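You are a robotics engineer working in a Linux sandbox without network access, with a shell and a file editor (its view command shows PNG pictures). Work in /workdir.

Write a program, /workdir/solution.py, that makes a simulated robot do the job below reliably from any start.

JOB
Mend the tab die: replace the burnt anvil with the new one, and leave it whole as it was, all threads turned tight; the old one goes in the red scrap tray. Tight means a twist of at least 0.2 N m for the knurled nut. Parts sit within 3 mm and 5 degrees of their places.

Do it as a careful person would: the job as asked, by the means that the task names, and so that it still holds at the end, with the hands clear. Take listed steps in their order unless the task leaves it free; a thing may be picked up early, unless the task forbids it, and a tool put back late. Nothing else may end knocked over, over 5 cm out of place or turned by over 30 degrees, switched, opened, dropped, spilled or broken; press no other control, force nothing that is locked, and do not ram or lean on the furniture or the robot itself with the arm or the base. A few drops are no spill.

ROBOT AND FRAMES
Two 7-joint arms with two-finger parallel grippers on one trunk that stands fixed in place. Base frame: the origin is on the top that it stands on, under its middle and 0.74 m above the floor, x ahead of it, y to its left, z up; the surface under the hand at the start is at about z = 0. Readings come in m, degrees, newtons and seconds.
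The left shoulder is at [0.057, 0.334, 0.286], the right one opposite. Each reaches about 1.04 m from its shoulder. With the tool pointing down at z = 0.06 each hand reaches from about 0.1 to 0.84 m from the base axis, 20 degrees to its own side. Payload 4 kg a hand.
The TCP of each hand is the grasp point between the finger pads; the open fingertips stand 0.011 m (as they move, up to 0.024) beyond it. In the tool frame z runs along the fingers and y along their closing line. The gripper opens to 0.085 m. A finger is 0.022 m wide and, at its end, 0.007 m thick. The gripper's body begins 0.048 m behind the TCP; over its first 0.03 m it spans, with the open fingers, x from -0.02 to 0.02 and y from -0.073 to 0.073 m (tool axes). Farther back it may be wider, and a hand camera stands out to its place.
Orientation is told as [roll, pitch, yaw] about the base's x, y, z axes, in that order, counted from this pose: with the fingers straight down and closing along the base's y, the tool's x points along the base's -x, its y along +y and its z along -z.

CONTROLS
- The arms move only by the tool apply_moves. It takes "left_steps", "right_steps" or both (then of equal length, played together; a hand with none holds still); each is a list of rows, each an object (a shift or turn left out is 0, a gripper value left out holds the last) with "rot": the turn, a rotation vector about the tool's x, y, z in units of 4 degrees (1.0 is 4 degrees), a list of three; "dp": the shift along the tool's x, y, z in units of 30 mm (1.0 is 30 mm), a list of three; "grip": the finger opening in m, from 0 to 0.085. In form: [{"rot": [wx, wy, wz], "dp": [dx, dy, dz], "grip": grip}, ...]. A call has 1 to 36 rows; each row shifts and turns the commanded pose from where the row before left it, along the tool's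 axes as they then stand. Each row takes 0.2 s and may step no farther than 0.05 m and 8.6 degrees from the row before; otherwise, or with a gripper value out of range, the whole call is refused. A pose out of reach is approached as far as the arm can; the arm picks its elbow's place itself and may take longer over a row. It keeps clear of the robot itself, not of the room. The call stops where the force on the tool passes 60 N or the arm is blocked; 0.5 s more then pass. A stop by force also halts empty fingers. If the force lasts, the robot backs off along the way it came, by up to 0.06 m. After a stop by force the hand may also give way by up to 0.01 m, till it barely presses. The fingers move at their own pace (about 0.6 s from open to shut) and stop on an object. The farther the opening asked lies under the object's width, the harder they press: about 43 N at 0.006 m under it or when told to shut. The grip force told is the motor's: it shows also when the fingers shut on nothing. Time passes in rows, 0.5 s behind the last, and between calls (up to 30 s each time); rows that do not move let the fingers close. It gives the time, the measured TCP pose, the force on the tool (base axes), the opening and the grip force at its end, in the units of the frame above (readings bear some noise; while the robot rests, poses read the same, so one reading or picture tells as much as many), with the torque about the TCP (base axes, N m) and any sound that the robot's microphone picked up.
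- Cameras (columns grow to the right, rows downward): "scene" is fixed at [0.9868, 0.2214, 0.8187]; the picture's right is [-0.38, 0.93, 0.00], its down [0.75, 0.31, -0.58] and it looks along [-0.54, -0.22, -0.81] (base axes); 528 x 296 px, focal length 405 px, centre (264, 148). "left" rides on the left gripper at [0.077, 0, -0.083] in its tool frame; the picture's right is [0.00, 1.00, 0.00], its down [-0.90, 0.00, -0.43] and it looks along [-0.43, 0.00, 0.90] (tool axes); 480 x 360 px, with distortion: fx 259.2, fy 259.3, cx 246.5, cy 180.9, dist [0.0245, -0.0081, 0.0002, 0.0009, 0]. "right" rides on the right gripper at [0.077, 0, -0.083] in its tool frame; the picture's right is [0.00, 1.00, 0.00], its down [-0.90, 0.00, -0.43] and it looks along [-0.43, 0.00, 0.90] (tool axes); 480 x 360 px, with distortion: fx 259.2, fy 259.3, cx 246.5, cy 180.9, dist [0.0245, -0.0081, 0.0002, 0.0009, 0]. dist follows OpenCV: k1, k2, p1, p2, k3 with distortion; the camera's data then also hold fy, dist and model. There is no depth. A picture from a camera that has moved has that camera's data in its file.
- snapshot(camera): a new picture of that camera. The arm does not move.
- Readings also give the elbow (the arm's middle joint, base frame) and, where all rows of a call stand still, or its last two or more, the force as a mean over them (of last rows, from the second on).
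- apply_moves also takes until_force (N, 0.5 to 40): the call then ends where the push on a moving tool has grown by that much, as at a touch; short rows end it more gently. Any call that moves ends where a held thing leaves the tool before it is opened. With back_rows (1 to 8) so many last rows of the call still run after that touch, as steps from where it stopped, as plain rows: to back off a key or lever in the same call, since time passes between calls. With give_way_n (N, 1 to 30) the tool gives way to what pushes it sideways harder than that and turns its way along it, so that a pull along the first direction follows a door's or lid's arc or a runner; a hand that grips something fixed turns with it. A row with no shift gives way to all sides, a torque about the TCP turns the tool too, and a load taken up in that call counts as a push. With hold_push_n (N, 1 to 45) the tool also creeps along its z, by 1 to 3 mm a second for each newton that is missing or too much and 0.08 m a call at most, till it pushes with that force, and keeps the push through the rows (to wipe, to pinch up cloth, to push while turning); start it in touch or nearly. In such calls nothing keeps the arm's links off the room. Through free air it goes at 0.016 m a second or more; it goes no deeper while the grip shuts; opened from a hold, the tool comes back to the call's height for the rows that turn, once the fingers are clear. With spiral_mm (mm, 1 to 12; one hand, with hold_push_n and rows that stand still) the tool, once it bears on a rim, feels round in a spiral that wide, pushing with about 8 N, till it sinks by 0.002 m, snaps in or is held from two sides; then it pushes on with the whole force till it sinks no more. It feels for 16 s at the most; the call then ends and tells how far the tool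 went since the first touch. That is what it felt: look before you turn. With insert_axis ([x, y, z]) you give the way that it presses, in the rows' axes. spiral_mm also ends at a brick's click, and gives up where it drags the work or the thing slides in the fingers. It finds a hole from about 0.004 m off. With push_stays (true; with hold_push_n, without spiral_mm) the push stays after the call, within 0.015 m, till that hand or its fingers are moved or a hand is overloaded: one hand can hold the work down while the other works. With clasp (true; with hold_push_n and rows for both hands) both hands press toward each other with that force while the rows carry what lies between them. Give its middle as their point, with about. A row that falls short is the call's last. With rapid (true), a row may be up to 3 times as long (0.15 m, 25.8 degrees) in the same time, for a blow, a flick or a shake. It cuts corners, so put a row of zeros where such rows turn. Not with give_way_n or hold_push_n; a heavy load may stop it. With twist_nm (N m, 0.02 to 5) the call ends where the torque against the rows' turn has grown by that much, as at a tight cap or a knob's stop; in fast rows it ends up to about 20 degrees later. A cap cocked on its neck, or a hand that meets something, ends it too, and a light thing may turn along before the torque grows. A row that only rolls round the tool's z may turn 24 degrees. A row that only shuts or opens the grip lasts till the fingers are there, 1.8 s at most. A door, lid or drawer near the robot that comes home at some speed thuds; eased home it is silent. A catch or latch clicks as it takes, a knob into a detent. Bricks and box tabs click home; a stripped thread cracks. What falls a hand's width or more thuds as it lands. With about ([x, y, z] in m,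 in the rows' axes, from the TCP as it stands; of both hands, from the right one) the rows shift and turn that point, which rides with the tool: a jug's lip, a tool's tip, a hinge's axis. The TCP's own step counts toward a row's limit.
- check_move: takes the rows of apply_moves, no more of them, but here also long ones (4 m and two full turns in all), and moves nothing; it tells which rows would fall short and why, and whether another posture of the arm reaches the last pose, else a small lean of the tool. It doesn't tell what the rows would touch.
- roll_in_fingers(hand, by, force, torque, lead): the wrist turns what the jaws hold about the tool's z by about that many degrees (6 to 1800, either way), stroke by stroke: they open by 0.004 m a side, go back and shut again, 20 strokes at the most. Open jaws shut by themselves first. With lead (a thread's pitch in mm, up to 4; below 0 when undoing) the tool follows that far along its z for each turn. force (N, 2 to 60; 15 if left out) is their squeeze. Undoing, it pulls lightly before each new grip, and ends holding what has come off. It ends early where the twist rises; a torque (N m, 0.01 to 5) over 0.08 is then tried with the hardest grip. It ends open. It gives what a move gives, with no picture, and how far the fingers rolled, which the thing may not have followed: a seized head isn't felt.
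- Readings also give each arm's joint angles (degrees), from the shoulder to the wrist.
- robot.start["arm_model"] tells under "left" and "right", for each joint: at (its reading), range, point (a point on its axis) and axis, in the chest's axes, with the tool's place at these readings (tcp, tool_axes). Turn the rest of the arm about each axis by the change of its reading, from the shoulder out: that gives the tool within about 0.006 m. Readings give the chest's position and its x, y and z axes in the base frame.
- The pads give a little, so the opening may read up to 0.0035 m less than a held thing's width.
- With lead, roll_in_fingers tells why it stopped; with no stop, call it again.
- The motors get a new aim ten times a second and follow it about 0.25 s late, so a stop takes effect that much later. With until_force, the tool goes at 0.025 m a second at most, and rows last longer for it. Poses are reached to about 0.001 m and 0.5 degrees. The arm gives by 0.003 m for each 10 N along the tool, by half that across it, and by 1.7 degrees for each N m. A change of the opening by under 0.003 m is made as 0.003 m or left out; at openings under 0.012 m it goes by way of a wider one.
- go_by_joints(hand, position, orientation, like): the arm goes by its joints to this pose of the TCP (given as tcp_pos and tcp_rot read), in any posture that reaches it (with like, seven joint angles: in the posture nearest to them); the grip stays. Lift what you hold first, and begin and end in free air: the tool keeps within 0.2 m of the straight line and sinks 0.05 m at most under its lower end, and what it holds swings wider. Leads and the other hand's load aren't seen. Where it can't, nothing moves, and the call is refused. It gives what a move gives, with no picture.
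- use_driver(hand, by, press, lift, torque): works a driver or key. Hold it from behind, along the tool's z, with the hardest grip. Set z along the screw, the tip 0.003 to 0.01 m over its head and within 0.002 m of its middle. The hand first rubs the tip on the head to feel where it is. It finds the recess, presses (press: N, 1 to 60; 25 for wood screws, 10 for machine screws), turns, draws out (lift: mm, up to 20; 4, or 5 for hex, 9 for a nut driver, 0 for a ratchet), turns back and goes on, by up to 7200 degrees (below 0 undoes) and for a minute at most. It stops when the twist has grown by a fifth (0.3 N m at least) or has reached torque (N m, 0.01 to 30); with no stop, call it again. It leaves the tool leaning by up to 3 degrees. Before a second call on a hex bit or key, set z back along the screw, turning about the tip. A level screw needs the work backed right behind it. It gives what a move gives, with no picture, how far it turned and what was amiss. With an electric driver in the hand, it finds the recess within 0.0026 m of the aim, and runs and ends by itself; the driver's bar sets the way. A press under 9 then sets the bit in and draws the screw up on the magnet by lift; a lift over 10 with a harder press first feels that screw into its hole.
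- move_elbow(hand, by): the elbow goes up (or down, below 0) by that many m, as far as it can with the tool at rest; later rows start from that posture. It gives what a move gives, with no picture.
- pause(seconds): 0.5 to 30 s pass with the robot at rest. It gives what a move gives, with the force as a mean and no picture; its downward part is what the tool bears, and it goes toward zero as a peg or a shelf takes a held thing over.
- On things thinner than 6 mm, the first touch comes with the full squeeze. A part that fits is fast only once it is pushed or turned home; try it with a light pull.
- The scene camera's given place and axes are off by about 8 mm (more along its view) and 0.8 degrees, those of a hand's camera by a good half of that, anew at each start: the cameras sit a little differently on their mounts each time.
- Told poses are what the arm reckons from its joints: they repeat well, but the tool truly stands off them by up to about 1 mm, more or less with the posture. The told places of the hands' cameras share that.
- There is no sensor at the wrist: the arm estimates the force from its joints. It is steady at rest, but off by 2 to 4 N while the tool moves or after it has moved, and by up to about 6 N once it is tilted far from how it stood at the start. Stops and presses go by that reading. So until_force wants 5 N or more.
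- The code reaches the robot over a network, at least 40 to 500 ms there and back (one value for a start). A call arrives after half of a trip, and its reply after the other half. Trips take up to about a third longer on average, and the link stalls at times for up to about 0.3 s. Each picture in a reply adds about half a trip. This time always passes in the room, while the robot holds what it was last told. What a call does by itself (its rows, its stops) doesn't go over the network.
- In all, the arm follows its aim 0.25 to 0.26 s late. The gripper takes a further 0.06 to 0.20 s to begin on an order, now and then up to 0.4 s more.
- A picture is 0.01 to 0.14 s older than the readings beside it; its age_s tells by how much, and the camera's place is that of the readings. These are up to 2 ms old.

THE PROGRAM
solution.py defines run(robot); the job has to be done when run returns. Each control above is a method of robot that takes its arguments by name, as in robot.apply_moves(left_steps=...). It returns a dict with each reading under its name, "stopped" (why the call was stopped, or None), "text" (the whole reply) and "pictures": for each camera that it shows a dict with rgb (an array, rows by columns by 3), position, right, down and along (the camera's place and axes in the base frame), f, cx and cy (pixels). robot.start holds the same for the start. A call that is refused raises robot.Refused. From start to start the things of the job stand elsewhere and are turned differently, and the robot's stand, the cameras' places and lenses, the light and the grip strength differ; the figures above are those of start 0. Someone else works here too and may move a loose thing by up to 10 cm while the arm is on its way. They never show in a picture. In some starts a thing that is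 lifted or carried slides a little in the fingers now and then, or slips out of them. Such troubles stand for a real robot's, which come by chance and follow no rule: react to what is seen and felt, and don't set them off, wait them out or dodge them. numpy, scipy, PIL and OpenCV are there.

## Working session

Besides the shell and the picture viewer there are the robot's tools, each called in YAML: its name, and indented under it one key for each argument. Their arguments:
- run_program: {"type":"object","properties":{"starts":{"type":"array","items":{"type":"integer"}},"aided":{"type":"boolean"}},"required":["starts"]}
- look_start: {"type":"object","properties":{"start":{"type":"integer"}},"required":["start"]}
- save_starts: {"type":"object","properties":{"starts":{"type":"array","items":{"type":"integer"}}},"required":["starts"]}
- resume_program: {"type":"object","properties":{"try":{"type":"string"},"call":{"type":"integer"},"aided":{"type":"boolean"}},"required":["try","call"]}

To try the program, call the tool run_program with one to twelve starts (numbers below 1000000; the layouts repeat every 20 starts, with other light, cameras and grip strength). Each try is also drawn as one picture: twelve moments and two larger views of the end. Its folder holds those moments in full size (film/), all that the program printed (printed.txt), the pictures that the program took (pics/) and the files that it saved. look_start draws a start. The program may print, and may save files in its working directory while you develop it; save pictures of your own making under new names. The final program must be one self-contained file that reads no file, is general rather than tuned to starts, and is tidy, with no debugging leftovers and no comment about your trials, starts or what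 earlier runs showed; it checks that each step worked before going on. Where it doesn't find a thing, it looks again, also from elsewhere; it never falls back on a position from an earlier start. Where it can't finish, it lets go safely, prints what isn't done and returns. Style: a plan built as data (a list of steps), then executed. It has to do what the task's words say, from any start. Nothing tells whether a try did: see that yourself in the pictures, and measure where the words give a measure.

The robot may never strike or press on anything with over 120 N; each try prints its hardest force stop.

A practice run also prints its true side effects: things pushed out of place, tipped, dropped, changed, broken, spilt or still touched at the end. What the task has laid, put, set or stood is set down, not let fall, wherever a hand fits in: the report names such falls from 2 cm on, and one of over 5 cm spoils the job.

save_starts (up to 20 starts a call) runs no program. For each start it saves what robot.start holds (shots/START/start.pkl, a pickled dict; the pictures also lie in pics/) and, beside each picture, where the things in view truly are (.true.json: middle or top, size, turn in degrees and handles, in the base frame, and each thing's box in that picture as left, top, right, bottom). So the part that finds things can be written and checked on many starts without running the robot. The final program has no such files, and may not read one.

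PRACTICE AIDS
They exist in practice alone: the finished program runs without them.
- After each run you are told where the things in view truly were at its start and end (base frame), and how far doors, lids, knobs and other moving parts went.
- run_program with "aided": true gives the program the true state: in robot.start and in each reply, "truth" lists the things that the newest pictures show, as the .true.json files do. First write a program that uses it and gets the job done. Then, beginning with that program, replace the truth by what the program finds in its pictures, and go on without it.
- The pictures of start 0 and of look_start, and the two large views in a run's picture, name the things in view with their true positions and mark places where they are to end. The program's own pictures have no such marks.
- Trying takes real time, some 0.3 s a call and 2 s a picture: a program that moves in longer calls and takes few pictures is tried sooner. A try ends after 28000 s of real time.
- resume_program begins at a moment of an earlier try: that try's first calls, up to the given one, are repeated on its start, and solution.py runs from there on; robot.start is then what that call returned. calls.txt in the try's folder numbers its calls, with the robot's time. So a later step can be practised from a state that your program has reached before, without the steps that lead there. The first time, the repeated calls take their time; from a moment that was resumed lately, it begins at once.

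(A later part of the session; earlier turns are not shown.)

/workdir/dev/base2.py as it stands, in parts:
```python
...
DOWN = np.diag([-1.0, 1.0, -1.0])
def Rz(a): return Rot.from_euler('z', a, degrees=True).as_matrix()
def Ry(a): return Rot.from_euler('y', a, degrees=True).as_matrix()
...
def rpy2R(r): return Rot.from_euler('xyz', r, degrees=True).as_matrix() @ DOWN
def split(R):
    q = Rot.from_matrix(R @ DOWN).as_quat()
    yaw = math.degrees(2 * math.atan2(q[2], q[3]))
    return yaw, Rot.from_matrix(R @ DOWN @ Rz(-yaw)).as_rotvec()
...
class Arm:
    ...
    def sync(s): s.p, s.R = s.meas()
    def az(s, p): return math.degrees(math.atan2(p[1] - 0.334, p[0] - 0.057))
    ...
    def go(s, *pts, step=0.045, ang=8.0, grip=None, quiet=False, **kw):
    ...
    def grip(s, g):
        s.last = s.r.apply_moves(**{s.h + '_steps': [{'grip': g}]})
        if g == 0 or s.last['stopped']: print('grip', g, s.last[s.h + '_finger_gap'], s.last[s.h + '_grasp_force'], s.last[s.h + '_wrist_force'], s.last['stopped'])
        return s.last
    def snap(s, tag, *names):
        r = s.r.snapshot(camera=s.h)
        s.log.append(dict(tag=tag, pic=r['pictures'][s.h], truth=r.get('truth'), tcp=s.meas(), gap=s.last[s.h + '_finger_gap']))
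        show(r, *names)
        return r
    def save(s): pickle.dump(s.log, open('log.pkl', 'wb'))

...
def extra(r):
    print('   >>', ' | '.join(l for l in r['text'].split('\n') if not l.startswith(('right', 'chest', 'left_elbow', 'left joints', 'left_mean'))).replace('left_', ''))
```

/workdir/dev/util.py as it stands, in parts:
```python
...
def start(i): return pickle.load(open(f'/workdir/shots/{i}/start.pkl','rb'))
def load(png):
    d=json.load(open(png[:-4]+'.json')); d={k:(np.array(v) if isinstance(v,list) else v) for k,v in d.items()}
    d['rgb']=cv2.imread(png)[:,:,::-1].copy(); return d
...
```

run_program:
  starts: [6]
  aided: true

```text
start 6: the program ran to its end; ended at 266 s after 69 calls; force stops 0; side effects: die nut is still touched; picture: runs/010_start6/film.png
truly, at the start (base frame, m): new anvil middle [0.503, -0.114, 0.014], turned 77.0 degrees; keeper plate middle [0.5, 0.041, 0.044], turned -180.0 degrees; upper die shoe middle [0.5, 0.013, 0.073], turned -180.0 degrees; knurled nut middle [0.5, 0.058, 0.055], turned -180.0 degrees; stop bar middle [0.5, 0.007, 0.096], turned 180.0 degrees; red scrap tray top [0.715, -0.03, 0.004], turned -177.0 degrees; die leaflet middle [0.54, -0.299, 0.133], turned 174.0 degrees; anvil holder middle [0.35, -0.065, 0.005], turned 180.0 degrees; scrap tray middle [0.715, -0.03, 0.015], turned -177.0 degrees
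truly, at the end (base frame, m): anvil middle [0.511, 0.025, 0.038], turned -180.0 degrees; new anvil middle [0.503, -0.114, 0.014], turned 77.0 degrees; keeper plate middle [0.5, 0.04, 0.044], turned -180.0 degrees; upper die shoe middle [0.5, 0.18, 0.013], turned -180.0 degrees; knurled nut middle [0.5, 0.058, 0.066], turned -42.0 degrees; stop bar middle [0.5, 0.275, 0.007], turned -180.0 degrees; burnt anvil middle [0.489, 0.025, 0.038], turned -180.0 degrees; red scrap tray top [0.715, -0.03, 0.004], turned -177.0 degrees; anvil holder middle [0.35, -0.065, 0.005], turned 180.0 degrees; scrap tray middle [0.715, -0.03, 0.015], turned -177.0 degrees; die leaflet middle [0.54, -0.299, 0.133], turned 174.0 degrees
force: 0.0 | joint angles: [50.9, 45.5, 32.8, 90.6, -29.2, 52.7, -88.3] | fingers rolled: -230.0 | strokes: 2
   >> time: 126.8 | tcp_pos: [0.4999, 0.0577, 0.0766] | tcp_rot: [-0.1, -0.3, -100.0] | wrist_force: [0.3, -2.3, -0.2] | moment: [0.39, 0.07, -0.03] | finger_gap: 0.0384 | grasp_force: 0.0 | joint angles: [49.7, 45.0, 30.8, 90.4, -27.6, 52.4, -89.2] | fingers rolled: -230.0 | strokes: 2
   >> time: 146.8 | tcp_pos: [0.5002, 0.0582, 0.0775] | tcp_rot: [-0.1, 0.0, -99.9] | wrist_force: [-1.2, -2.6, 0.1] | moment: [0.63, -0.26, -0.07] | finger_gap: 0.0388 | grasp_force: 0.0 | joint angles: [49.2, 44.7, 29.7, 90.3, -26.2, 52.2, -90.5] | fingers rolled: -230.0 | strokes: 2
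   >> time: 167.0 | tcp_pos: [0.5002, 0.058, 0.078] | tcp_rot: [-0.2, -0.2, -99.8] | wrist_force: [-1.5, -2.3, -0.9] | moment: [0.4, -0.19, 0.05] | finger_gap: 0.0384 | grasp_force: 0.1 | joint angles: [48.0, 44.3, 27.7, 90.1, -24.7, 51.9, -91.7] | fingers rolled: -230.0 | strokes: 2
   >> time: 187.2 | tcp_pos: [0.5001, 0.0581, 0.0795] | tcp_rot: [0.1, -0.2, -99.7] | wrist_force: [1.1, -1.8, 0.5] | moment: [0.44, -0.03, 0.13] | finger_gap: 0.0384 | grasp_force: 0.0 | joint angles: [47.3, 43.8, 26.4, 90.4, -23.4, 51.3, -92.8] | fingers rolled: -230.0 | strokes: 2
   >> time: 207.3 | tcp_pos: [0.5002, 0.058, 0.0799] | tcp_rot: [-0.1, 0.0, -100.0] | wrist_force: [0.8, -1.3, -0.8] | moment: [0.23, -0.01, 0.05] | finger_gap: 0.0388 | grasp_force: 0.0 | joint angles: [46.8, 43.8, 25.5, 90.1, -22.5, 51.4, -93.3] | fingers rolled: -230.0 | strokes: 2
   >> time: 227.3 | tcp_pos: [0.5002, 0.0584, 0.0808] | tcp_rot: [0.0, -0.2, -100.0] | wrist_force: [0.6, -1.1, -0.3] | moment: [0.35, 0.08, -0.13] | finger_gap: 0.0379 | grasp_force: 0.1 | joint angles: [46.3, 43.5, 24.7, 90.2, -22.0, 51.1, -93.6] | fingers rolled: -230.0 | strokes: 2
   >> time: 247.3 | tcp_pos: [0.5002, 0.0577, 0.0817] | tcp_rot: [-0.4, -0.1, -99.9] | wrist_force: [1.1, -0.8, 0.2] | moment: [0.17, 0.22, -0.04] | finger_gap: 0.0384 | grasp_force: 0.0 | joint angles: [46.1, 43.6, 24.4, 89.6, -21.5, 51.9, -94.2] | fingers rolled: -230.0 | strokes: 2
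   >> time: 265.2 | tcp_pos: [0.4999, 0.058, 0.087] | tcp_rot: [0.2, 0.0, -100.0] | wrist_force: [0.1, -1.2, -1.3] | moment: [0.12, -0.16, -0.11] | finger_gap: 0.026 | grasp_force: 45.2 | joint angles: [46.3, 42.8, 24.4, 90.1, -20.9, 51.6, -94.6] | fingers rolled: -230.0 | strokes: 2 | stopped: it has come off its thread and is still held
   T knurled nut [0.5, 0.058, 0.066] -42.0 0
```

```bash
cd /workdir; d=$(ls -d runs/* | tail -1); echo $d; cut -c1-330 $d/printed.txt | head -30
```

```text
runs/010_start6
go [ 0.4434 -0.1203  0.5   ] err [ 0.1 -0.7 -0.6] ang [0.1 0.  0. ] F [-0.2, 1.1, -0.5] gap 0.0853 
[10.7, 24.4, -38.6, 43.8, 16.6, 115.6, 140.9] [0.2281, -0.3048, 0.671]
[4.4, 1.1, -5.0, 69.8, 0.2, 109.1, 110.7] [0.068, -0.3353, 0.7071] None
go [0.5   0.025 0.3  ] err [-0.1 -0.9  0.1] ang [-0.2 -0.1 -0. ] F [0.0, -2.7, 0.9] gap 0.0853 
[45.0, 32.3, 19.8, 64.8, -10.6, 84.4, -27.1] [0.224, 0.1738, 0.64]
go [0.5    0.007  0.1125] err [ 0.1 -0.5 -0.1] ang [0.2 0.1 0.2] F [0.4, -1.1, 1.6] gap 0.0396 
grip 0 0.022 45.1 [0.4, 1.0, 2.5] None
go [0.5    0.007  0.1285] err [-0.3 -0.5  0.5] ang [0.1 0.1 0.2] F [0.9, -1.2, 0.4] gap 0.022 
   T stop bar [0.501, 0.007, 0.143] -180.0 0
go [0.5    0.275  0.0215] err [-0.1 -0.4  2.7] ang [0.  0.  0.1] F [-1.8, -1.3, 1.9] gap 0.022 stopped in row 8 (left hand): the force on the tool changed by as much as w
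   T stop bar [0.5, 0.275, 0.007] 180.0 0
   T stop bar [0.5, 0.275, 0.007] -180.0 0
go [0.5   0.013 0.094] err [ 0.1  0.1 -0.3] ang [0.  0.  0.1] F [-0.5, -2.4, -0.4] gap 0.0648 
grip 0 0.048 44.6 [-0.5, -2.4, 1.0] None
go [0.5   0.013 0.139] err [ 0.  -0.5  0.1] ang [ 0.1 -0.1  0.1] F [-1.1, -1.3, -2.8] gap 0.048 
   T upper die shoe [0.5, 0.013, 0.14] -180.0 0
go [0.5   0.18  0.029] err [ 0.  -0.5  5.2] ang [0.1 0.  0.1] F [-1.1, -1.0, -0.6] gap 0.048 stopped in row 8 (left hand): the force on the tool changed by as much as w
   T upper die shoe [0.5, 0.18, 0.013] -180.0 0
   T upper die shoe [0.5, 0.18, 0.013] -180.0 0
go [0.5    0.058  0.0745] err [-0.5 -1.   0.2] ang [0.1 0.  0.1] F [1.9, -2.0, -1.3] gap 0.0405 
   >> time: 86.6 | tcp_pos: [0.5003, 0.058, 0.0747] | tcp_rot: [-0.1, 0.0, -99.8] | wrist_force: [1.0, -2.5, -0.5] | moment: [0.4, -0.03, -0.09] | finger_gap: 0.0384 | grasp_force: 0.1 | joint angles: [52.4, 46.3, 35.4, 90.6, -31.5, 53.6, -86.4] | fingers rolled: -230.0 | strokes: 2
   >> time: 106.8 | tcp_pos: [0.5002, 0.0582, 0.0756] | tcp_rot: [0.0, -0.1, -99.6] | wrist_force: [0.3, -2.1, -0.7] | moment: [0.35, 0.09, -0.04] | finger_gap: 0.0379 | grasp_force: 0.0 | joint angles: [50.9, 45.5, 32.8, 90.6, -29.2, 52.7, -88.3] | fingers rolled: -230.0 | strokes: 2
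   >> time: 126.8 | tcp_pos: [0.4999, 0.0577, 0.0766] | tcp_rot: [-0.1, -0.3, -100.0] | wrist_force: [0.3, -2.3, -0.2] | moment: [0.39, 0.07, -0.03] | finger_gap: 0.0384 | grasp_force: 0.0 | joint angles: [49.7, 45.0, 30.8, 90.4, -27.6, 52.4, -89.2] | fingers rolled: -230.0 | strokes: 2
   >> time: 146.8 | tcp_pos: [0.5002, 0.0582, 0.0775] | tcp_rot: [-0.1, 0.0, -99.9] | wrist_force: [-1.2, -2.6, 0.1] | moment: [0.63, -0.26, -0.07] | finger_gap: 0.0388 | grasp_force: 0.0 | joint angles: [49.2, 44.7, 29.7, 90.3, -26.2, 52.2, -90.5] | fingers rolled: -230.0 | strokes: 2
   >> time: 167.0 | tcp_pos: [0.5002, 0.058, 0.078] | tcp_rot: [-0.2, -0.2, -99.8] | wrist_force: [-1.5, -2.3, -0.9] | moment: [0.4, -0.19, 0.05] | finger_gap: 0.0384 | grasp_force: 0.1 | joint angles: [48.0, 44.3, 27.7, 90.1, -24.7, 51.9, -91.7] | fingers rolled: -230.0 | strokes: 2
   >> time: 187.2 | tcp_pos: [0.5001, 0.0581, 0.0795] | tcp_rot: [0.1, -0.2, -99.7] | wrist_force: [1.1, -1.8, 0.5] | moment: [0.44, -0.03, 0.13] | finger_gap: 0.0384 | grasp_force: 0.0 | joint angles: [47.3, 43.8, 26.4, 90.4, -23.4, 51.3, -92.8] | fingers rolled: -230.0 | strokes: 2
   >> time: 207.3 | tcp_pos: [0.5002, 0.058, 0.0799] | tcp_rot: [-0.1, 0.0, -100.0] | wrist_force: [0.8, -1.3, -0.8] | moment: [0.23, -0.01, 0.05] | finger_gap: 0.0388 | grasp_force: 0.0 | joint angles: [46.8, 43.8, 25.5, 90.1, -22.5, 51.4, -93.3] | fingers rolled: -230.0 | strokes: 2
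   >> time: 227.3 | tcp_pos: [0.5002, 0.0584, 0.0808] | tcp_rot: [0.0, -0.2, -100.0] | wrist_force: [0.6, -1.1, -0.3] | moment: [0.35, 0.08, -0.13] | finger_gap: 0.0379 | grasp_force: 0.1 | joint angles: [46.3, 43.5, 24.7, 90.2, -22.0, 51.1, -93.6] | fingers rolled: -230.0 | strokes: 2
   >> time: 247.3 | tcp_pos: [0.5002, 0.0577, 0.0817] | tcp_rot: [-0.4, -0.1, -99.9] | wrist_force: [1.1, -0.8, 0.2] | moment: [0.17, 0.22, -0.04] | finger_gap: 0.0384 | grasp_force: 0.0 | joint angles: [46.1, 43.6, 24.4, 89.6, -21.5, 51.9, -94.2] | fingers rolled: -230.0 | strokes: 2
   >> time: 265.2 | tcp_pos: [0.4999, 0.058, 0.087] | tcp_rot: [0.2, 0.0, -100.0] | wrist_force: [0.1, -1.2, -1.3] | moment: [0.12, -0.16, -0.11] | finger_gap: 0.026 | grasp_force: 45.2 | joint angles: [46.3, 42.8, 24.4, 90.1, -20.9, 51.6, -94.6] | fingers rolled: -230.0 | strokes: 2 | stopped: it has come off its thread and is 
```

```bash
cd /workdir; cat dev/base2.py > solution.py; cat >> solution.py <<'EOF'

def run(robot):
    try: main(robot)
    finally: L.save()
def main(robot):
    global L
    L = Arm(robot, 'left')
    yaw = 0; D = Rz(yaw); o = np.array([0.5, 0.025, 0])
    P = lambda x, y, z: o + D @ [x, y, z]
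    H = lambda a=180, t=0: D @ Rz(a) @ Ry(t) @ DOWN
    def take(name, x, y, z, w, lift, a=180):
        L.go((P(x, y, 0.14), H(a)), grip=w, quiet=True); L.snap('over ' + name)
        L.go((P(x, y, z), H(a)), step=0.015); L.snap('at ' + name)
        L.grip(0); L.snap('grip ' + name)
        L.go((P(x, y, z + lift), H(a)), step=0.004); L.go((P(x, y, 0.15), H(a)), quiet=True); L.snap('held ' + name, name)
    def park(name, x, y, z, w, t=0):
        L.go((P(x, y, 0.15), H(180, t)), (P(x, y, z + 0.01), H(180, t)), quiet=True)
        L.go((P(x, y, z - 0.008), H(180, t)), step=0.002, until_force=8); L.snap('down ' + name, name)
        L.grip(w); L.go((P(x, y, 0.1), H(180, t)), quiet=True); L.snap('parked ' + name, name)
    L.go((P(0, 0.033, 0.15), None)); L.snap('held knurled nut', 'knurled nut')
    park('knurled nut', 0.13, 0.2, 0.028, 0.04)
    take('keeper plate', 0, 0.0155, 0.060, 0.075, 0.02); park('keeper plate', 0.14, 0.1, 0.021, 0.075)
    L.go((P(0.1, 0.05, 0.15), H()), quiet=True)
    for a, z in ((90, 0.13), (180, 0.13), (270, 0.13)):
        L.go((P(0, 0, z), H(a)), quiet=True); L.snap('open')
    take('burnt anvil', -0.011, 0, 0.0655, 0.026, 0.02); park('burnt anvil', 0.215, -0.055, 0.046, 0.026, t=15)
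    L.go((P(0.15, 0.0, 0.15), H()), quiet=True)
    for a, z in ((90, 0.13), (180, 0.13), (270, 0.13)):
        L.go((P(0, 0, z), H(a)), quiet=True); L.snap('empty')
    L.go((P(0.003, -0.139, 0.14), H(77)), grip=0.085, quiet=True)
    for a, z in ((77, 0.07), (122, 0.07), (167, 0.07), (257, 0.07)):
        L.go((P(0.003, -0.139, z), H(a)), quiet=True); L.snap('new')
    take('new anvil', 0.003, -0.139, 0.0415, 0.03, 0.01, a=257)
    L.go((P(-0.011, 0, 0.15), H()), (P(-0.011, 0, 0.08), H())); L.snap('before new', 'new anvil')
    L.go((P(-0.011, 0, 0.06), H()), step=0.002, until_force=10); L.snap('in new', 'new anvil')
    L.grip(0.026); L.go((P(-0.011, 0, 0.13), H()), quiet=True); L.snap('after new', 'new anvil')
EOF
```

```text
(no output)
```

resume_program:
  try: "010_start6"
  call: 69
  aided: true

```text
start 6: the program ran to its end; ended at 382 s after 77 calls; force stops 0; side effects: none; picture: runs/011_start6/film.png
truly, at the start (base frame, m): new anvil middle [0.503, -0.114, 0.014], turned 77.0 degrees; keeper plate middle [0.5, 0.041, 0.044], turned -180.0 degrees; upper die shoe middle [0.5, 0.013, 0.073], turned -180.0 degrees; knurled nut middle [0.5, 0.058, 0.055], turned -180.0 degrees; stop bar middle [0.5, 0.007, 0.096], turned 180.0 degrees; red scrap tray top [0.715, -0.03, 0.004], turned -177.0 degrees; die leaflet middle [0.54, -0.299, 0.133], turned 174.0 degrees; anvil holder middle [0.35, -0.065, 0.005], turned 180.0 degrees; scrap tray middle [0.715, -0.03, 0.015], turned -177.0 degrees
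truly, at the end (base frame, m): anvil middle [0.511, 0.025, 0.038], turned 180.0 degrees; new anvil middle [0.489, 0.025, 0.038], turned 0.0 degrees; keeper plate middle [0.64, 0.125, 0.004], turned -180.0 degrees; upper die shoe middle [0.5, 0.18, 0.013], turned -180.0 degrees; knurled nut middle [0.629, 0.225, 0.007], turned -122.0 degrees; stop bar middle [0.5, 0.275, 0.007], turned -180.0 degrees; burnt anvil middle [0.726, -0.029, 0.018], turned -180.0 degrees; red scrap tray top [0.715, -0.03, 0.004], turned -177.0 degrees; anvil holder middle [0.35, -0.065, 0.005], turned 180.0 degrees; scrap tray middle [0.715, -0.03, 0.015], turned -177.0 degrees; die leaflet middle [0.54, -0.299, 0.133], turned 174.0 degrees
go [0.5   0.058 0.15 ] err [-0.4  0.2  0.5] ang [ 0.1 -0.   0. ] F [1.1, -0.2, -0.1] gap 0.026 
   T knurled nut [0.5, 0.058, 0.13] -42.0 0
go [0.63  0.225 0.02 ] err [-0.5  0.1  7.7] ang [ 0.1 -0.1  0.5] F [-0.4, -1.6, -0.3] gap 0.026 stopped in row 10 (left hand): the force on the tool changed by as much as 
   T knurled nut [0.629, 0.225, 0.007] -122.0 0
   T knurled nut [0.629, 0.225, 0.007] -122.0 0
go [0.5    0.0405 0.06  ] err [-0.1 -0.4  0.5] ang [ 0.1 -0.1  0.2] F [0.0, -2.5, -1.0] gap 0.0756 
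grip 0 0.0612 44.6 [-0.1, -2.8, -0.6] None
go [0.5    0.0405 0.08  ] err [-0.3 -0.9  0.3] ang [ 0.1 -0.1  0.2] F [0.1, -2.3, -1.0] gap 0.0612 
   T keeper plate [0.5, 0.04, 0.134] -180.0 0
go [0.64  0.125 0.013] err [-0.3 -0.2  7.3] ang [ 0.1 -0.1  0.2] F [-0.8, -2.5, 0.6] gap 0.0612 stopped in row 9 (left hand): the force on the tool changed by as much as w
   T keeper plate [0.64, 0.125, 0.004] -180.0 0
   T keeper plate [0.64, 0.125, 0.004] -180.0 0
go [0.489  0.025  0.0655] err [ 0.   0.  -1.5] ang [0.1 0.4 0.4] F [1.1, -3.7, 1.1] gap 0.0256 
grip 0 0.012 44.9 [0.9, -2.8, 1.8] None
go [0.489  0.025  0.0855] err [ 0.2 -0.6 -0.7] ang [-0.   0.3  0.4] F [-0.2, -2.3, -0.6] gap 0.012 
   T burnt anvil [0.49, 0.025, 0.121] -180.0 0
go [ 0.715 -0.03   0.038] err [ 0.9 -0.3  6.8] ang [-0.1  0.1  0.4] F [-1.6, -2.1, 0.5] gap 0.012 stopped in row 9 (left hand): the force on the tool changed by as much as w
   T burnt anvil [0.723, -0.03, 0.019] -180.0 15
   T burnt anvil [0.726, -0.029, 0.018] -180.0 0
go [ 0.503  -0.114   0.0415] err [ 1.2 -0.2  0.1] ang [-0.1  0.   0.2] F [-0.1, -0.1, 0.9] gap 0.0295 
grip 0 0.012 44.8 [0.0, -0.6, 0.9] None
go [ 0.503  -0.114   0.0515] err [ 1.6 -0.5  1. ] ang [-0.1  0.   0.2] F [-1.3, -1.7, -1.7] gap 0.012 
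   T new anvil [0.505, -0.114, 0.123] 77.0 2
go [0.489 0.025 0.08 ] err [ 1.  -0.6  0.3] ang [-0.1 -0.   0.5] F [1.1, -1.5, -0.6] gap 0.012 
   T new anvil [0.49, 0.025, 0.052] 0.0 2
go [0.489 0.025 0.06 ] err [ 0.4 -0.2  6. ] ang [0.  0.  0.5] F [-0.6, -1.4, 0.8] gap 0.012 stopped in row 11 (left hand): the force on the tool changed by as much as 
   T new anvil [0.489, 0.025, 0.038] 0.0 1
   T new anvil [0.489, 0.025, 0.038] 0.0 0
```

```bash
cd /workdir; cat > dev/showlog.py <<'EOF'
import sys, pickle, cv2, numpy as np
# showlog.py run cols scale x0 y0 x1 y1 idx...
log=pickle.load(open(f'/workdir/runs/{sys.argv[1]}/log.pkl','rb'))
if len(sys.argv)==2:
    print([(i,e['tag']) for i,e in enumerate(log)]); sys.exit()
cols=int(sys.argv[2]); sc=float(sys.argv[3]); x0,y0,x1,y1=map(int,sys.argv[4:8]); ims=[]
for i in sys.argv[8:]:
    e=log[int(i)]; im=e['pic']['rgb'][y0:y1,x0:x1][::-1,::-1,::-1].copy()
    im=cv2.resize(im,None,fx=sc,fy=sc,interpolation=cv2.INTER_CUBIC); cv2.putText(im,f"{i} {e['tag']}",(5,15),0,0.5,(0,255,255),1); ims.append(im)
while len(ims)%cols: ims.append(ims[0]*0)
cv2.imwrite('/workdir/v/a.png',np.vstack([np.hstack(ims[i:i+cols]) for i in range(0,len(ims),cols)]))
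EOF
python3 dev/showlog.py 011_start6; python3 dev/showlog.py 011_start6 4 2.6 160 115 310 265 9 10 11 15 18 19 21 22 23 24 28 29
```

```text
[(0, 'held knurled nut'), (1, 'down knurled nut'), (2, 'parked knurled nut'), (3, 'over keeper plate'), (4, 'at keeper plate'), (5, 'grip keeper plate'), (6, 'held keeper plate'), (7, 'down keeper plate'), (8, 'parked keeper plate'), (9, 'open'), (10, 'open'), (11, 'open'), (12, 'over burnt anvil'), (13, 'at burnt anvil'), (14, 'grip burnt anvil'), (15, 'held burnt anvil'), (16, 'down burnt anvil'), (17, 'parked burnt anvil'), (18, 'empty'), (19, 'empty'), (20, 'empty'), (21, 'new'), (22, 'new'), (23, 'new'), (24, 'new'), (25, 'over new anvil'), (26, 'at new anvil'), (27, 'grip new anvil'), (28, 'held new anvil'), (29, 'before new'), (30, 'in new'), (31, 'after new')]
```

View /workdir/v/a.png

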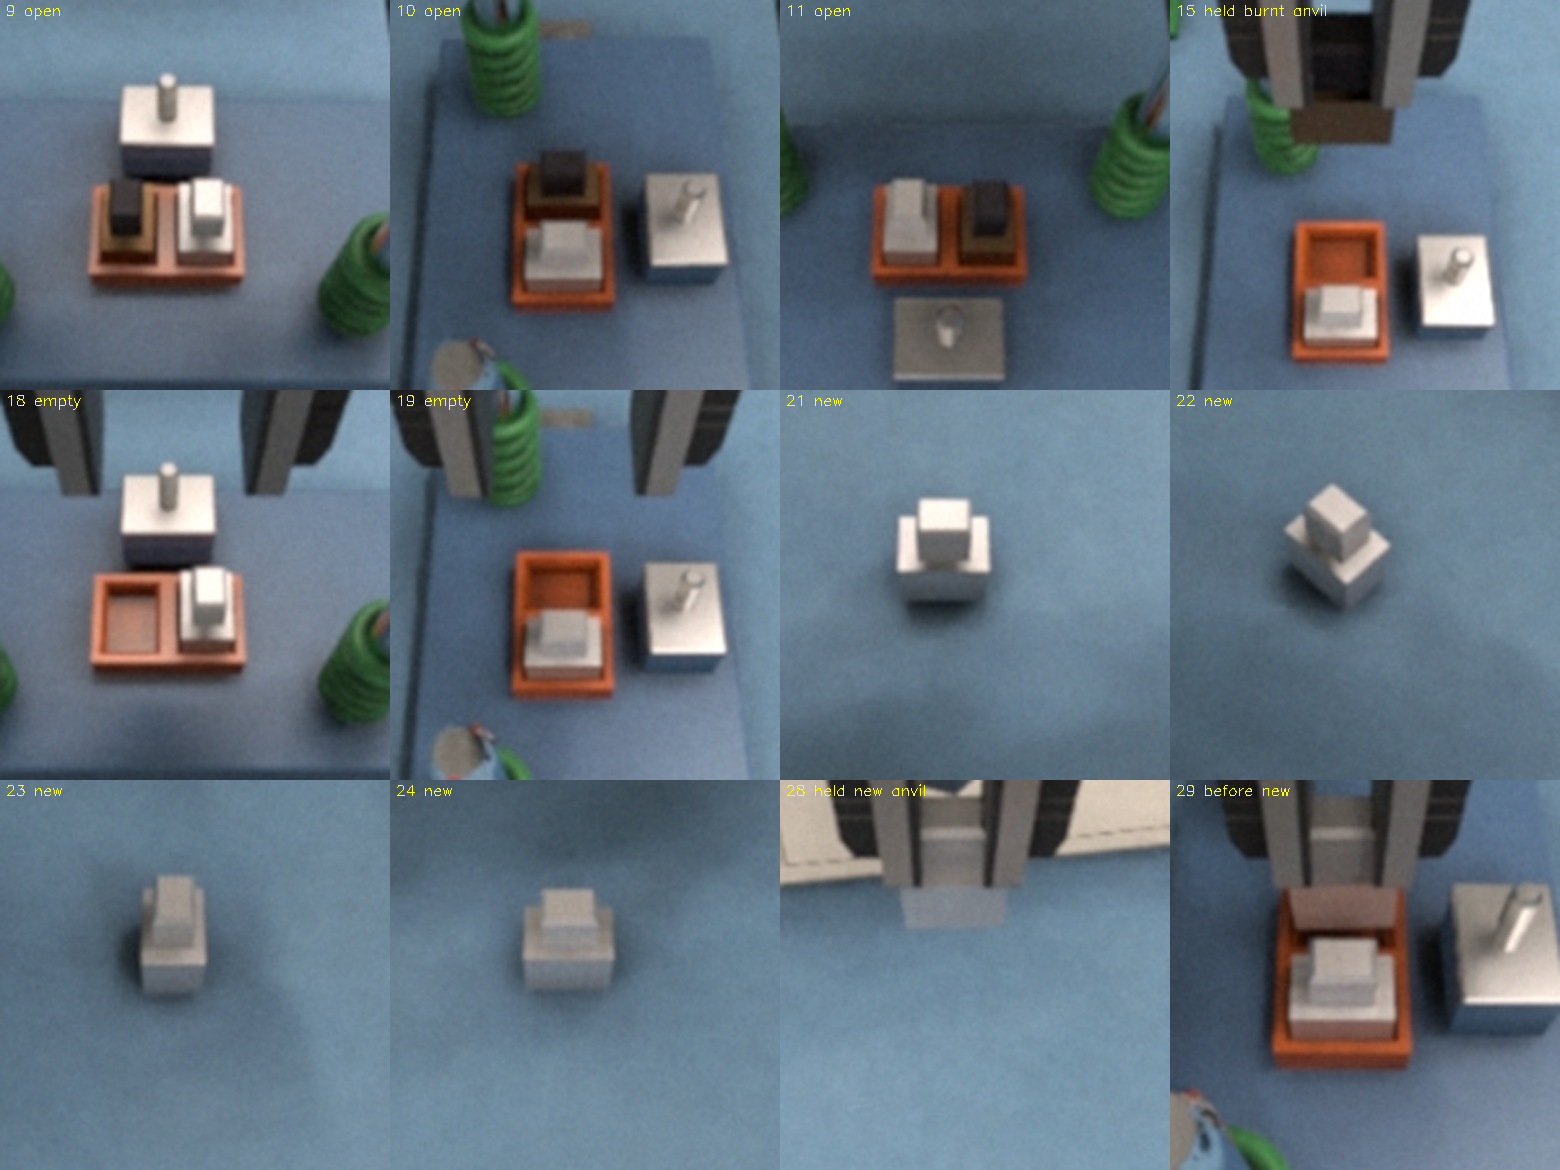

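```bash
cd /workdir; tail -1 runs/011_start6/calls.txt; cat dev/base2.py > solution.py; cat >> solution.py <<'EOF'

def run(robot):
    try: main(robot)
    finally: L.save()
def main(robot):
    global L
    L = Arm(robot, 'left')
    yaw = 0; D = Rz(yaw); o = np.array([0.5, 0.025, 0])
    P = lambda x, y, z: o + D @ [x, y, z]
    H = lambda a=180, t=0: D @ Rz(a) @ Ry(t) @ DOWN
    def take(name, x, y, z, w, lift, a=180):
        L.go((P(x, y, 0.15), H(a)), grip=w, quiet=True); L.snap('over ' + name)
        L.go((P(x, y, z), H(a)), step=0.015); L.snap('at ' + name)
        L.grip(0); L.snap('grip ' + name)
        L.go((P(x, y, z + lift), H(a)), step=0.004, quiet=True); L.go((P(x, y, 0.15), H(a)), quiet=True); L.snap('held ' + name, name)
    take('keeper plate', 0.14, 0.1, 0.0205, 0.075, 0.01)
    L.go((P(0, 0.0155, 0.15), H()), (P(0, 0.0155, 0.085), H())); L.snap('before keeper', 'keeper plate')
    L.go((P(0, 0.0155, 0.054), H()), step=0.002, until_force=10); L.snap('in keeper', 'keeper plate')
    L.grip(0.075); L.go((P(0, 0.0155, 0.14), H()), quiet=True); L.snap('after keeper', 'keeper plate')
    take('knurled nut', 0.129, 0.2, 0.0265, 0.04, 0.01)
    a = L.az(o) + 295
    L.go((P(0, 0.033, 0.15), H(a)), (P(0, 0.033, 0.09), H(a))); L.snap('before nut', 'knurled nut')
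    L.go((P(0, 0.033, 0.07), H(a)), step=0.002, until_force=6); L.snap('on nut', 'knurled nut')
    z = L.p[2]
    for k in range(14):
        if k: L.go((P(0, 0.033, z), H(a)), quiet=True)
        L.last = r = robot.roll_in_fingers(hand='left', by=230, force=20, lead=1.0, torque=0.35); L.sync()
        print(k, r['left_tcp_pos'], r['left_tcp_rot'], r['left_wrist_force'], r['left_moment'], r['left_finger_gap'], r['text'].split('chest axes')[1].split('\n')[1:], r['stopped']); L.snap('roll', 'knurled nut')
        z = max(z - 230 / 360 * 0.001, 0.0745)
        if r['stopped']: break
    L.go((P(0, 0.033, 0.15), None), quiet=True)
    take('upper die shoe', 0, 0.155, 0.0342, 0.065, 0.01)
    L.go((P(0, -0.012, 0.15), H()), (P(0, -0.012, 0.14), H())); L.snap('before shoe', 'upper die shoe')
    L.go((P(0, -0.012, 0.088), H()), step=0.002, until_force=10); L.snap('in shoe', 'upper die shoe')
    L.grip(0.065); L.go((P(0, -0.012, 0.15), H()), quiet=True); L.snap('after shoe', 'upper die shoe')
    take('stop bar', 0, 0.25, 0.026, 0.04, 0.01)
    L.go((P(0, -0.018, 0.15), H()), (P(0, -0.018, 0.13), H())); L.snap('before bar', 'stop bar')
    L.go((P(0, -0.018, 0.11), H()), step=0.002, until_force=8); L.snap('in bar', 'stop bar')
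    L.go((P(0, -0.018, 0.10), H()), step=0.002, until_force=35); L.snap('in bar', 'stop bar'); extra(L.last)
    L.grip(0.04); L.go((P(0, -0.018, 0.17), H()), quiet=True); L.snap('after bar', 'stop bar')
EOF
```

```text
146 381.6 s snapshot
```

resume_program:
  try: "011_start6"
  call: 146
  aided: true

```text
start 6: the program ran to its end; ended at 648 s after 93 calls; force stops 0; side effects: none; picture: runs/012_start6/film.png
truly, at the start (base frame, m): new anvil middle [0.503, -0.114, 0.014], turned 77.0 degrees; keeper plate middle [0.5, 0.041, 0.044], turned -180.0 degrees; upper die shoe middle [0.5, 0.013, 0.073], turned -180.0 degrees; knurled nut middle [0.5, 0.058, 0.055], turned -180.0 degrees; stop bar middle [0.5, 0.007, 0.096], turned 180.0 degrees; red scrap tray top [0.715, -0.03, 0.004], turned -177.0 degrees; die leaflet middle [0.54, -0.299, 0.133], turned 174.0 degrees; anvil holder middle [0.35, -0.065, 0.005], turned 180.0 degrees; scrap tray middle [0.715, -0.03, 0.015], turned -177.0 degrees
truly, at the end (base frame, m): anvil middle [0.511, 0.022, 0.041], turned -180.0 degrees; new anvil middle [0.489, 0.022, 0.04], turned 0.0 degrees; keeper plate middle [0.677, 0.054, 0.004], turned -179.0 degrees; upper die shoe middle [0.5, 0.013, 0.073], turned -180.0 degrees; knurled nut middle [0.5, 0.058, 0.055], turned -43.0 degrees; stop bar middle [0.5, 0.007, 0.096], turned 180.0 degrees; burnt anvil middle [0.726, -0.029, 0.018], turned -180.0 degrees; red scrap tray top [0.715, -0.03, 0.004], turned -177.0 degrees; anvil holder middle [0.35, -0.065, 0.005], turned 180.0 degrees; scrap tray middle [0.715, -0.03, 0.015], turned -177.0 degrees; die leaflet middle [0.54, -0.299, 0.133], turned 174.0 degrees
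01] 0.0384 ['fingers rolled: 230.0', 'strokes: 2'] None
   T knurled nut [0.5, 0.058, 0.057] 18.0 0
6 [0.4999, 0.0577, 0.077] [0.1, 0.1, 30.5] [-1.0, -0.9, -0.1] [0.17, -0.23, -0.03] 0.0388 ['fingers rolled: 230.0', 'strokes: 2'] None
   T knurled nut [0.5, 0.058, 0.057] 148.0 0
7 [0.5006, 0.0582, 0.0769] [0.4, 0.0, 29.9] [0.5, -1.0, 0.7] [0.21, 0.01, 0.18] 0.0384 ['fingers rolled: 230.0', 'strokes: 2'] None
   T knurled nut [0.5, 0.058, 0.056] -81.0 0
8 [0.4996, 0.058, 0.076] [0.0, 0.0, 30.3] [0.1, -2.0, -1.3] [0.36, -0.04, -0.04] 0.0379 ['fingers rolled: 230.0', 'strokes: 2'] None
   T knurled nut [0.5, 0.058, 0.055] 48.0 0
9 [0.5001, 0.0582, 0.0754] [0.0, -0.3, -150.5] [-0.2, -2.7, 0.0] [0.39, -0.08, -0.09] 0.0392 ['fingers rolled: 96.0', 'strokes: 3', 'stopped: the twist at the wrist rose to the torque asked for'] the twist at the wrist rose to the torque asked for
   T knurled nut [0.5, 0.058, 0.055] -43.0 0
go [0.5    0.18   0.0342] err [ 0.4 -0.1 -0.5] ang [-0.2  0.1 -0.1] F [0.3, -1.5, 0.5] gap 0.0652 
grip 0 0.048 44.0 [-1.7, -1.9, 3.6] None
   T upper die shoe [0.5, 0.18, 0.13] -180.0 0
go [0.5   0.013 0.14 ] err [ 0.6 -0.9  0.3] ang [-0.2  0.1 -0.1] F [-0.4, -2.3, -3.3] gap 0.048 
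   T upper die shoe [0.5, 0.013, 0.119] -180.0 0
go [0.5   0.013 0.088] err [ 0.3 -0.4  5.7] ang [-0.2  0.  -0.1] F [0.6, -1.4, -1.1] gap 0.048 stopped in row 27 (left hand): the force on the tool changed by as much as 
   T upper die shoe [0.5, 0.013, 0.073] -180.0 0
   T upper die shoe [0.5, 0.013, 0.073] -180.0 0
go [0.5   0.275 0.026] err [ 0.4 -0.3  0.8] ang [-0.2  0.  -0.1] F [-0.8, -3.1, -0.6] gap 0.0405 
grip 0 0.022 45.2 [-0.6, -3.3, -0.6] None
   T stop bar [0.501, 0.275, 0.13] 180.0 0
go [0.5   0.007 0.13 ] err [-0.6  0.1  0.3] ang [-0.2  0.  -0.1] F [1.1, -1.5, -0.9] gap 0.022 
   T stop bar [0.499, 0.007, 0.111] 180.0 0
go [0.5   0.007 0.11 ] err [ 0.  -0.3  6.7] ang [-0.2  0.  -0.1] F [0.0, -1.4, 0.8] gap 0.022 stopped in row 11 (left hand): the force on the tool changed by as much as 
   T stop bar [0.5, 0.007, 0.097] 180.0 0
go [0.5   0.007 0.1  ] err [ 0.1 -0.  15.5] ang [-0.2  0.  -0.1] F [-7.7, 4.1, 27.2] gap 0.022 
   T stop bar [0.5, 0.007, 0.096] 180.0 0
   >> time: 644.1 | tcp_pos: [0.5001, 0.007, 0.1155] | tcp_rot: [0.2, 0.0, 179.9] | wrist_force: [-7.7, 4.1, 27.2] | moment: [0.56, 0.4, 0.16] | finger_gap: 0.022 | grasp_force: 44.4 | joint angles: [37.1, 42.2, 1.8, 81.2, -1.7, 56.5, -34.7] | heard: snap
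   T stop bar [0.5, 0.007, 0.096] 180.0 0
```

```bash
cd /workdir; d=$(ls -d runs/* | tail -1); echo $d; cut -c1-260 $d/printed.txt | head -42
```

```text
runs/012_start6
go [0.64   0.125  0.0205] err [ 0.3 -1.4  1.6] ang [-0.1 -0.2 -0.2] F [-1.9, -2.5, 4.5] gap 0.0756 
grip 0 0.0 35.9 [-0.7, -1.2, 5.9] None
   T keeper plate [0.677, 0.054, 0.004] -179.0 0
go [0.5    0.0405 0.085 ] err [-0.5 -0.4 -0.7] ang [ 0.2  0.1 -0.1] F [-0.6, -2.0, 0.5] gap 0.0 
   T keeper plate [0.677, 0.054, 0.004] -179.0 0
go [0.5    0.0405 0.054 ] err [ 0.2 -0.2 15.2] ang [ 0.   0.  -0.2] F [0.0, -1.9, 0.7] gap 0.0 stopped in row 12 (left hand): the force on the tool changed by as much as 
   T keeper plate [0.677, 0.054, 0.004] -179.0 0
   T keeper plate [0.677, 0.054, 0.004] -179.0 0
go [0.629  0.225  0.0265] err [0.3 0.  0.9] ang [-0.  -0.1 -0.2] F [0.7, -2.2, 0.8] gap 0.04 
grip 0 0.026 44.4 [1.2, -2.0, 1.3] None
   T knurled nut [0.63, 0.224, 0.131] -122.0 0
go [0.5   0.058 0.09 ] err [-0.7 -0.3  0.9] ang [ 0.2  0.1 -0.4] F [1.0, -3.0, 0.9] gap 0.026 
   T knurled nut [0.499, 0.058, 0.071] -42.0 0
go [0.5   0.058 0.07 ] err [ 0.1 -0.3 11.5] ang [ 0.1  0.1 -0.5] F [2.2, -2.1, -0.5] gap 0.026 stopped in row 8 (left hand): the force on the tool changed by as much as w
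   T knurled nut [0.5, 0.058, 0.061] -42.0 0
0 [0.5004, 0.0582, 0.0808] [0.0, -0.3, 30.0] [0.7, -2.5, 0.4] [0.33, -0.07, 0.16] 0.0388 ['fingers rolled: 230.0', 'strokes: 2'] None
   T knurled nut [0.5, 0.058, 0.06] 88.0 0
1 [0.4997, 0.0579, 0.0802] [0.1, 0.2, 29.7] [0.8, -1.5, -2.2] [0.41, 0.11, 0.05] 0.0384 ['fingers rolled: 230.0', 'strokes: 2'] None
   T knurled nut [0.5, 0.058, 0.06] -140.0 0
2 [0.5, 0.0579, 0.0792] [0.0, 0.0, 30.3] [0.3, -2.7, 0.6] [0.42, 0.11, 0.0] 0.0384 ['fingers rolled: 230.0', 'strokes: 2'] None
   T knurled nut [0.5, 0.058, 0.059] -11.0 0
3 [0.5002, 0.0581, 0.0793] [-0.1, 0.0, 30.0] [-0.6, -2.6, -0.2] [0.27, -0.08, -0.03] 0.0388 ['fingers rolled: 230.0', 'strokes: 2'] None
   T knurled nut [0.5, 0.058, 0.058] 119.0 0
4 [0.5, 0.058, 0.0788] [-0.3, 0.1, 29.8] [-1.1, -3.0, -0.9] [0.64, -0.15, 0.0] 0.0384 ['fingers rolled: 230.0', 'strokes: 2'] None
   T knurled nut [0.5, 0.058, 0.058] -111.0 0
5 [0.5001, 0.0578, 0.0778] [0.1, -0.2, 30.1] [-0.8, -2.0, 0.4] [0.34, -0.07, 0.01] 0.0384 ['fingers rolled: 230.0', 'strokes: 2'] None
   T knurled nut [0.5, 0.058, 0.057] 18.0 0
6 [0.4999, 0.0577, 0.077] [0.1, 0.1, 30.5] [-1.0, -0.9, -0.1] [0.17, -0.23, -0.03] 0.0388 ['fingers rolled: 230.0', 'strokes: 2'] None
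   T knurled nut [0.5, 0.058, 0.057] 148.0 0
7 [0.5006, 0.0582, 0.0769] [0.4, 0.0, 29.9] [0.5, -1.0, 0.7] [0.21, 0.01, 0.18] 0.0384 ['fingers rolled: 230.0', 'strokes: 2'] None
   T knurled nut [0.5, 0.058, 0.056] -81.0 0
8 [0.4996, 0.058, 0.076] [0.0, 0.0, 30.3] [0.1, -2.0, -1.3] [0.36, -0.04, -0.04] 0.0379 ['fingers rolled: 230.0', 'strokes: 2'] None
   T knurled nut [0.5, 0.058, 0.055] 48.0 0
9 [0.5001, 0.0582, 0.0754] [0.0, -0.3, -150.5] [-0.2, -2.7, 0.0] [0.39, -0.08, -0.09] 0.0392 ['fingers rolled: 96.0', 'strokes: 3', 'stopped: the twist at the wrist rose to the torque asked for'] the twist at the wrist rose to the torque asked for
   T knurled nut [0.5, 0.058, 0.055] -43.0 0
go [0.5    0.18   0.0342] err [ 0.4 -0.1 -0.5] ang [-0.2  0.1 -0.1] F [0.3, -1.5, 0.5] gap 0.0652 
grip 0 0.048 44.0 [-1.7, -1.9, 3.6] None
   T upper die shoe [0.5, 0.18, 0.13] -180.0 0
go [0.5   0.013 0.14 ] err [ 0.6 -0.9  0.3] ang [-0.2  0.1 -0.1] F [-0.4, -2.3, -3.3] gap 0.048 
   T upper die shoe [0.5, 0.013, 0.119] -180.0 0
go [0.5   0.013 0.088] err [ 0.3 -0.4  5.7] ang [-0.2  0.  -0.1] F [0.6, -1.4, -1.1] gap 0.048 stopped in row 27 (left hand): the force on the tool changed by as much as 
   T upper die shoe [0.5, 0.013, 0.073] -180.0 0
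```

```bash
cd /workdir; python3 - <<'EOF'
import pickle, numpy as np
for run in ('011_start6','012_start6'):
    log=pickle.load(open(f'runs/{run}/log.pkl','rb'))
    for i,e in enumerate(log[:34] if run[:3]=='011' else log[:4]):
        for t in e['truth']:
            if t['name']=='keeper plate' and (i>6 or run[:3]=='012'): print(run,i,e['tag'],np.round(e['tcp'][0],3),t['centre'],t['yaw'])
EOF
python3 dev/showlog.py 012_start6 3 1.0 0 0 480 360 0 1 2
```

```text
011_start6 7 down keeper plate [0.64  0.125 0.02 ] [0.64, 0.125, 0.004] -180.0
011_start6 8 parked keeper plate [0.64  0.125 0.1  ] [0.64, 0.125, 0.004] -180.0
011_start6 9 open [0.5   0.025 0.129] [0.64, 0.125, 0.004] -180.0
011_start6 10 open [0.5   0.024 0.13 ] [0.64, 0.125, 0.004] -180.0
011_start6 11 open [0.5   0.024 0.13 ] [0.64, 0.125, 0.004] -180.0
011_start6 12 over burnt anvil [0.489 0.025 0.14 ] [0.64, 0.125, 0.004] -180.0
011_start6 13 at burnt anvil [0.489 0.025 0.064] [0.64, 0.125, 0.004] -180.0
011_start6 14 grip burnt anvil [0.489 0.025 0.065] [0.64, 0.125, 0.004] -180.0
011_start6 15 held burnt anvil [0.49  0.025 0.148] [0.64, 0.125, 0.004] -180.0
011_start6 16 down burnt anvil [ 0.716 -0.03   0.045] [0.64, 0.125, 0.004] -180.0
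011_start6 17 parked burnt anvil [ 0.715 -0.03   0.101] [0.64, 0.125, 0.004] -180.0
011_start6 18 empty [0.501 0.024 0.13 ] [0.64, 0.125, 0.004] -180.0
011_start6 19 empty [0.501 0.024 0.13 ] [0.64, 0.125, 0.004] -180.0
011_start6 20 empty [0.501 0.024 0.131] [0.64, 0.125, 0.004] -180.0
011_start6 21 new [ 0.504 -0.114  0.07 ] [0.64, 0.125, 0.004] -180.0
011_start6 22 new [ 0.505 -0.114  0.071] [0.64, 0.125, 0.004] -180.0
011_start6 23 new [ 0.505 -0.115  0.071] [0.64, 0.125, 0.004] -180.0
011_start6 24 new [ 0.504 -0.115  0.07 ] [0.64, 0.125, 0.004] -180.0
011_start6 25 over new anvil [ 0.504 -0.114  0.141] [0.64, 0.125, 0.004] -180.0
011_start6 26 at new anvil [ 0.504 -0.114  0.042] [0.64, 0.125, 0.004] -180.0
011_start6 27 grip new anvil [ 0.504 -0.114  0.042] [0.64, 0.125, 0.004] -180.0
011_start6 28 held new anvil [ 0.505 -0.114  0.151] [0.64, 0.125, 0.004] -180.0
011_start6 29 before new [0.49  0.024 0.08 ] [0.64, 0.125, 0.004] -180.0
011_start6 30 in new [0.489 0.025 0.066] [0.64, 0.125, 0.004] -180.0
011_start6 31 after new [0.49  0.025 0.13 ] [0.64, 0.125, 0.004] -180.0
012_start6 0 over keeper plate [0.64  0.124 0.15 ] [0.64, 0.125, 0.004] -180.0
012_start6 1 at keeper plate [0.64  0.124 0.022] [0.677, 0.055, 0.004] -179.0
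012_start6 2 grip keeper plate [0.641 0.125 0.024] [0.677, 0.054, 0.004] -179.0
012_start6 3 held keeper plate [0.64  0.124 0.15 ] [0.677, 0.054, 0.004] -179.0
```

View /workdir/v/a.png

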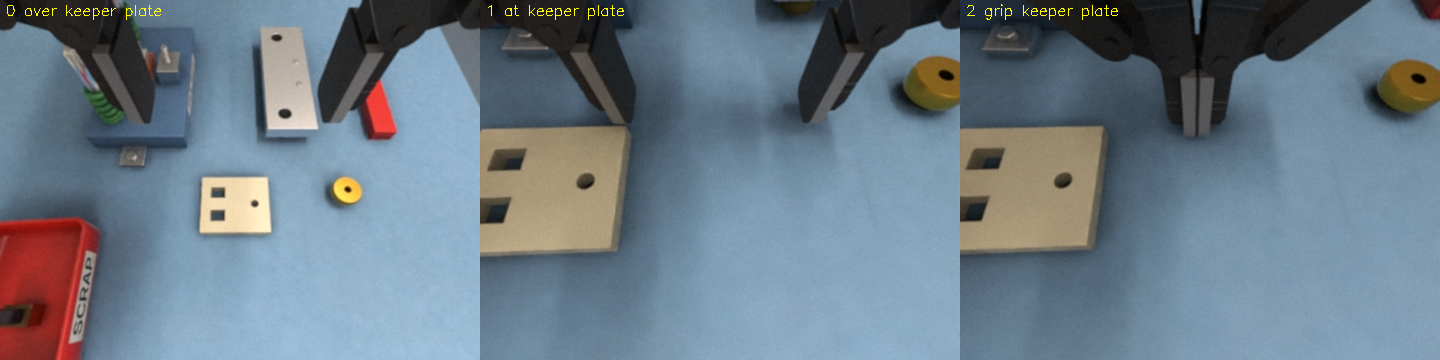

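```bash
cd /workdir; python3 - <<'EOF'
import pickle, numpy as np, sys
sys.path.insert(0,'dev')
from util import *
from base2 import rpy2R
np.set_printoptions(suppress=True,linewidth=200)
A=[]
for run in ('010_start6','011_start6','012_start6'):
    log=pickle.load(open(f'runs/{run}/log.pkl','rb'))
    for i,e in enumerate(log):
        p,R=e['tcp']; c=e['pic']; C=np.stack([c['right'],c['down'],c['along']],1)
        A.append(np.r_[R.T@(c['position']-p)*1000, Rot.from_matrix(R.T@C).as_euler('ZYX',degrees=True)])
A=np.array(A); print(A[:8].round(2)); print(A.mean(0).round(3),A.std(0).round(3))
print({k:v for k,v in c.items() if k!='rgb'})
for i in range(0,20,3):
    s=start(i); c=s['pictures']['left']; R=rpy2R(s['left_tcp_rot']); C=np.stack([c['right'],c['down'],c['along']],1)
    print(i,(R.T@(c['position']-s['left_tcp_pos'])*1000).round(1),Rot.from_matrix(R.T@C).as_euler('ZYX',degrees=True).round(2),c['f'],c['fy'],c['cx'],c['cy'],c['dist'])
EOF
```

```text
[[ 76.45  -0.41 -84.07  90.15   0.04 -25.46]
 [ 76.65  -0.   -84.03  89.92   0.02 -25.49]
 [ 76.94   0.01 -83.63  90.15  -0.07 -25.51]
 [ 76.9   -0.7  -83.    90.12  -0.06 -25.53]
 [ 77.64  -0.28 -83.    90.11   0.02 -25.54]
 [ 77.55   0.15 -83.57  90.15   0.03 -25.5 ]
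 [ 76.7   -0.45 -83.4   89.9   -0.   -25.54]
 [ 76.65  -0.22 -83.73  90.04   0.07 -25.46]]
[ 76.854  -0.317 -83.42   90.018   0.009 -25.483] [0.34  0.424 0.278 0.055 0.05  0.045]
{'position': array([0.5767, 0.0078, 0.253 ]), 'right': array([-0.0016, -1.    ,  0.0041]), 'down': array([-0.9026,  0.0032,  0.4306]), 'along': array([-0.4306, -0.0031, -0.9025]), 'f': 259.2, 'cx': 246.5, 'cy': 180.9, 'fy': 259.3, 'dist': array([ 0.0245, -0.0081,  0.0002,  0.0009,  0.    ]), 'model': 'radial', 'age_s': 0.046}
0 [ 76.8   0.  -83.3] [ 90.01  -0.05 -25.46] 259.2 259.3 246.5 180.9 [ 0.0245 -0.0081  0.0002  0.0009  0.    ]
3 [ 76.8   0.8 -83.6] [ 90.06  -0.01 -25.48] 259.2 259.3 246.5 180.9 [ 0.0245 -0.0081  0.0002  0.0009  0.    ]
6 [ 76.9   0.3 -83.6] [ 90.01  -0.04 -25.49] 259.2 259.3 246.5 180.9 [ 0.0245 -0.0081  0.0002  0.0009  0.    ]
9 [ 77.4   0.3 -83.5] [ 90.09   0.05 -25.49] 259.2 259.3 246.5 180.9 [ 0.0245 -0.0081  0.0002  0.0009  0.    ]
12 [ 76.6   0.3 -83.7] [ 89.97   0.02 -25.51] 259.2 259.3 246.5 180.9 [ 0.0245 -0.0081  0.0002  0.0009  0.    ]
15 [ 76.9   0.3 -83.4] [ 90.02   0.05 -25.55] 259.2 259.3 246.5 180.9 [ 0.0245 -0.0081  0.0002  0.0009  0.    ]
18 [ 76.9  -0.6 -83.6] [ 89.97   0.03 -25.48] 259.2 259.3 246.5 180.9 [ 0.0245 -0.0081  0.0002  0.0009  0.    ]
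```

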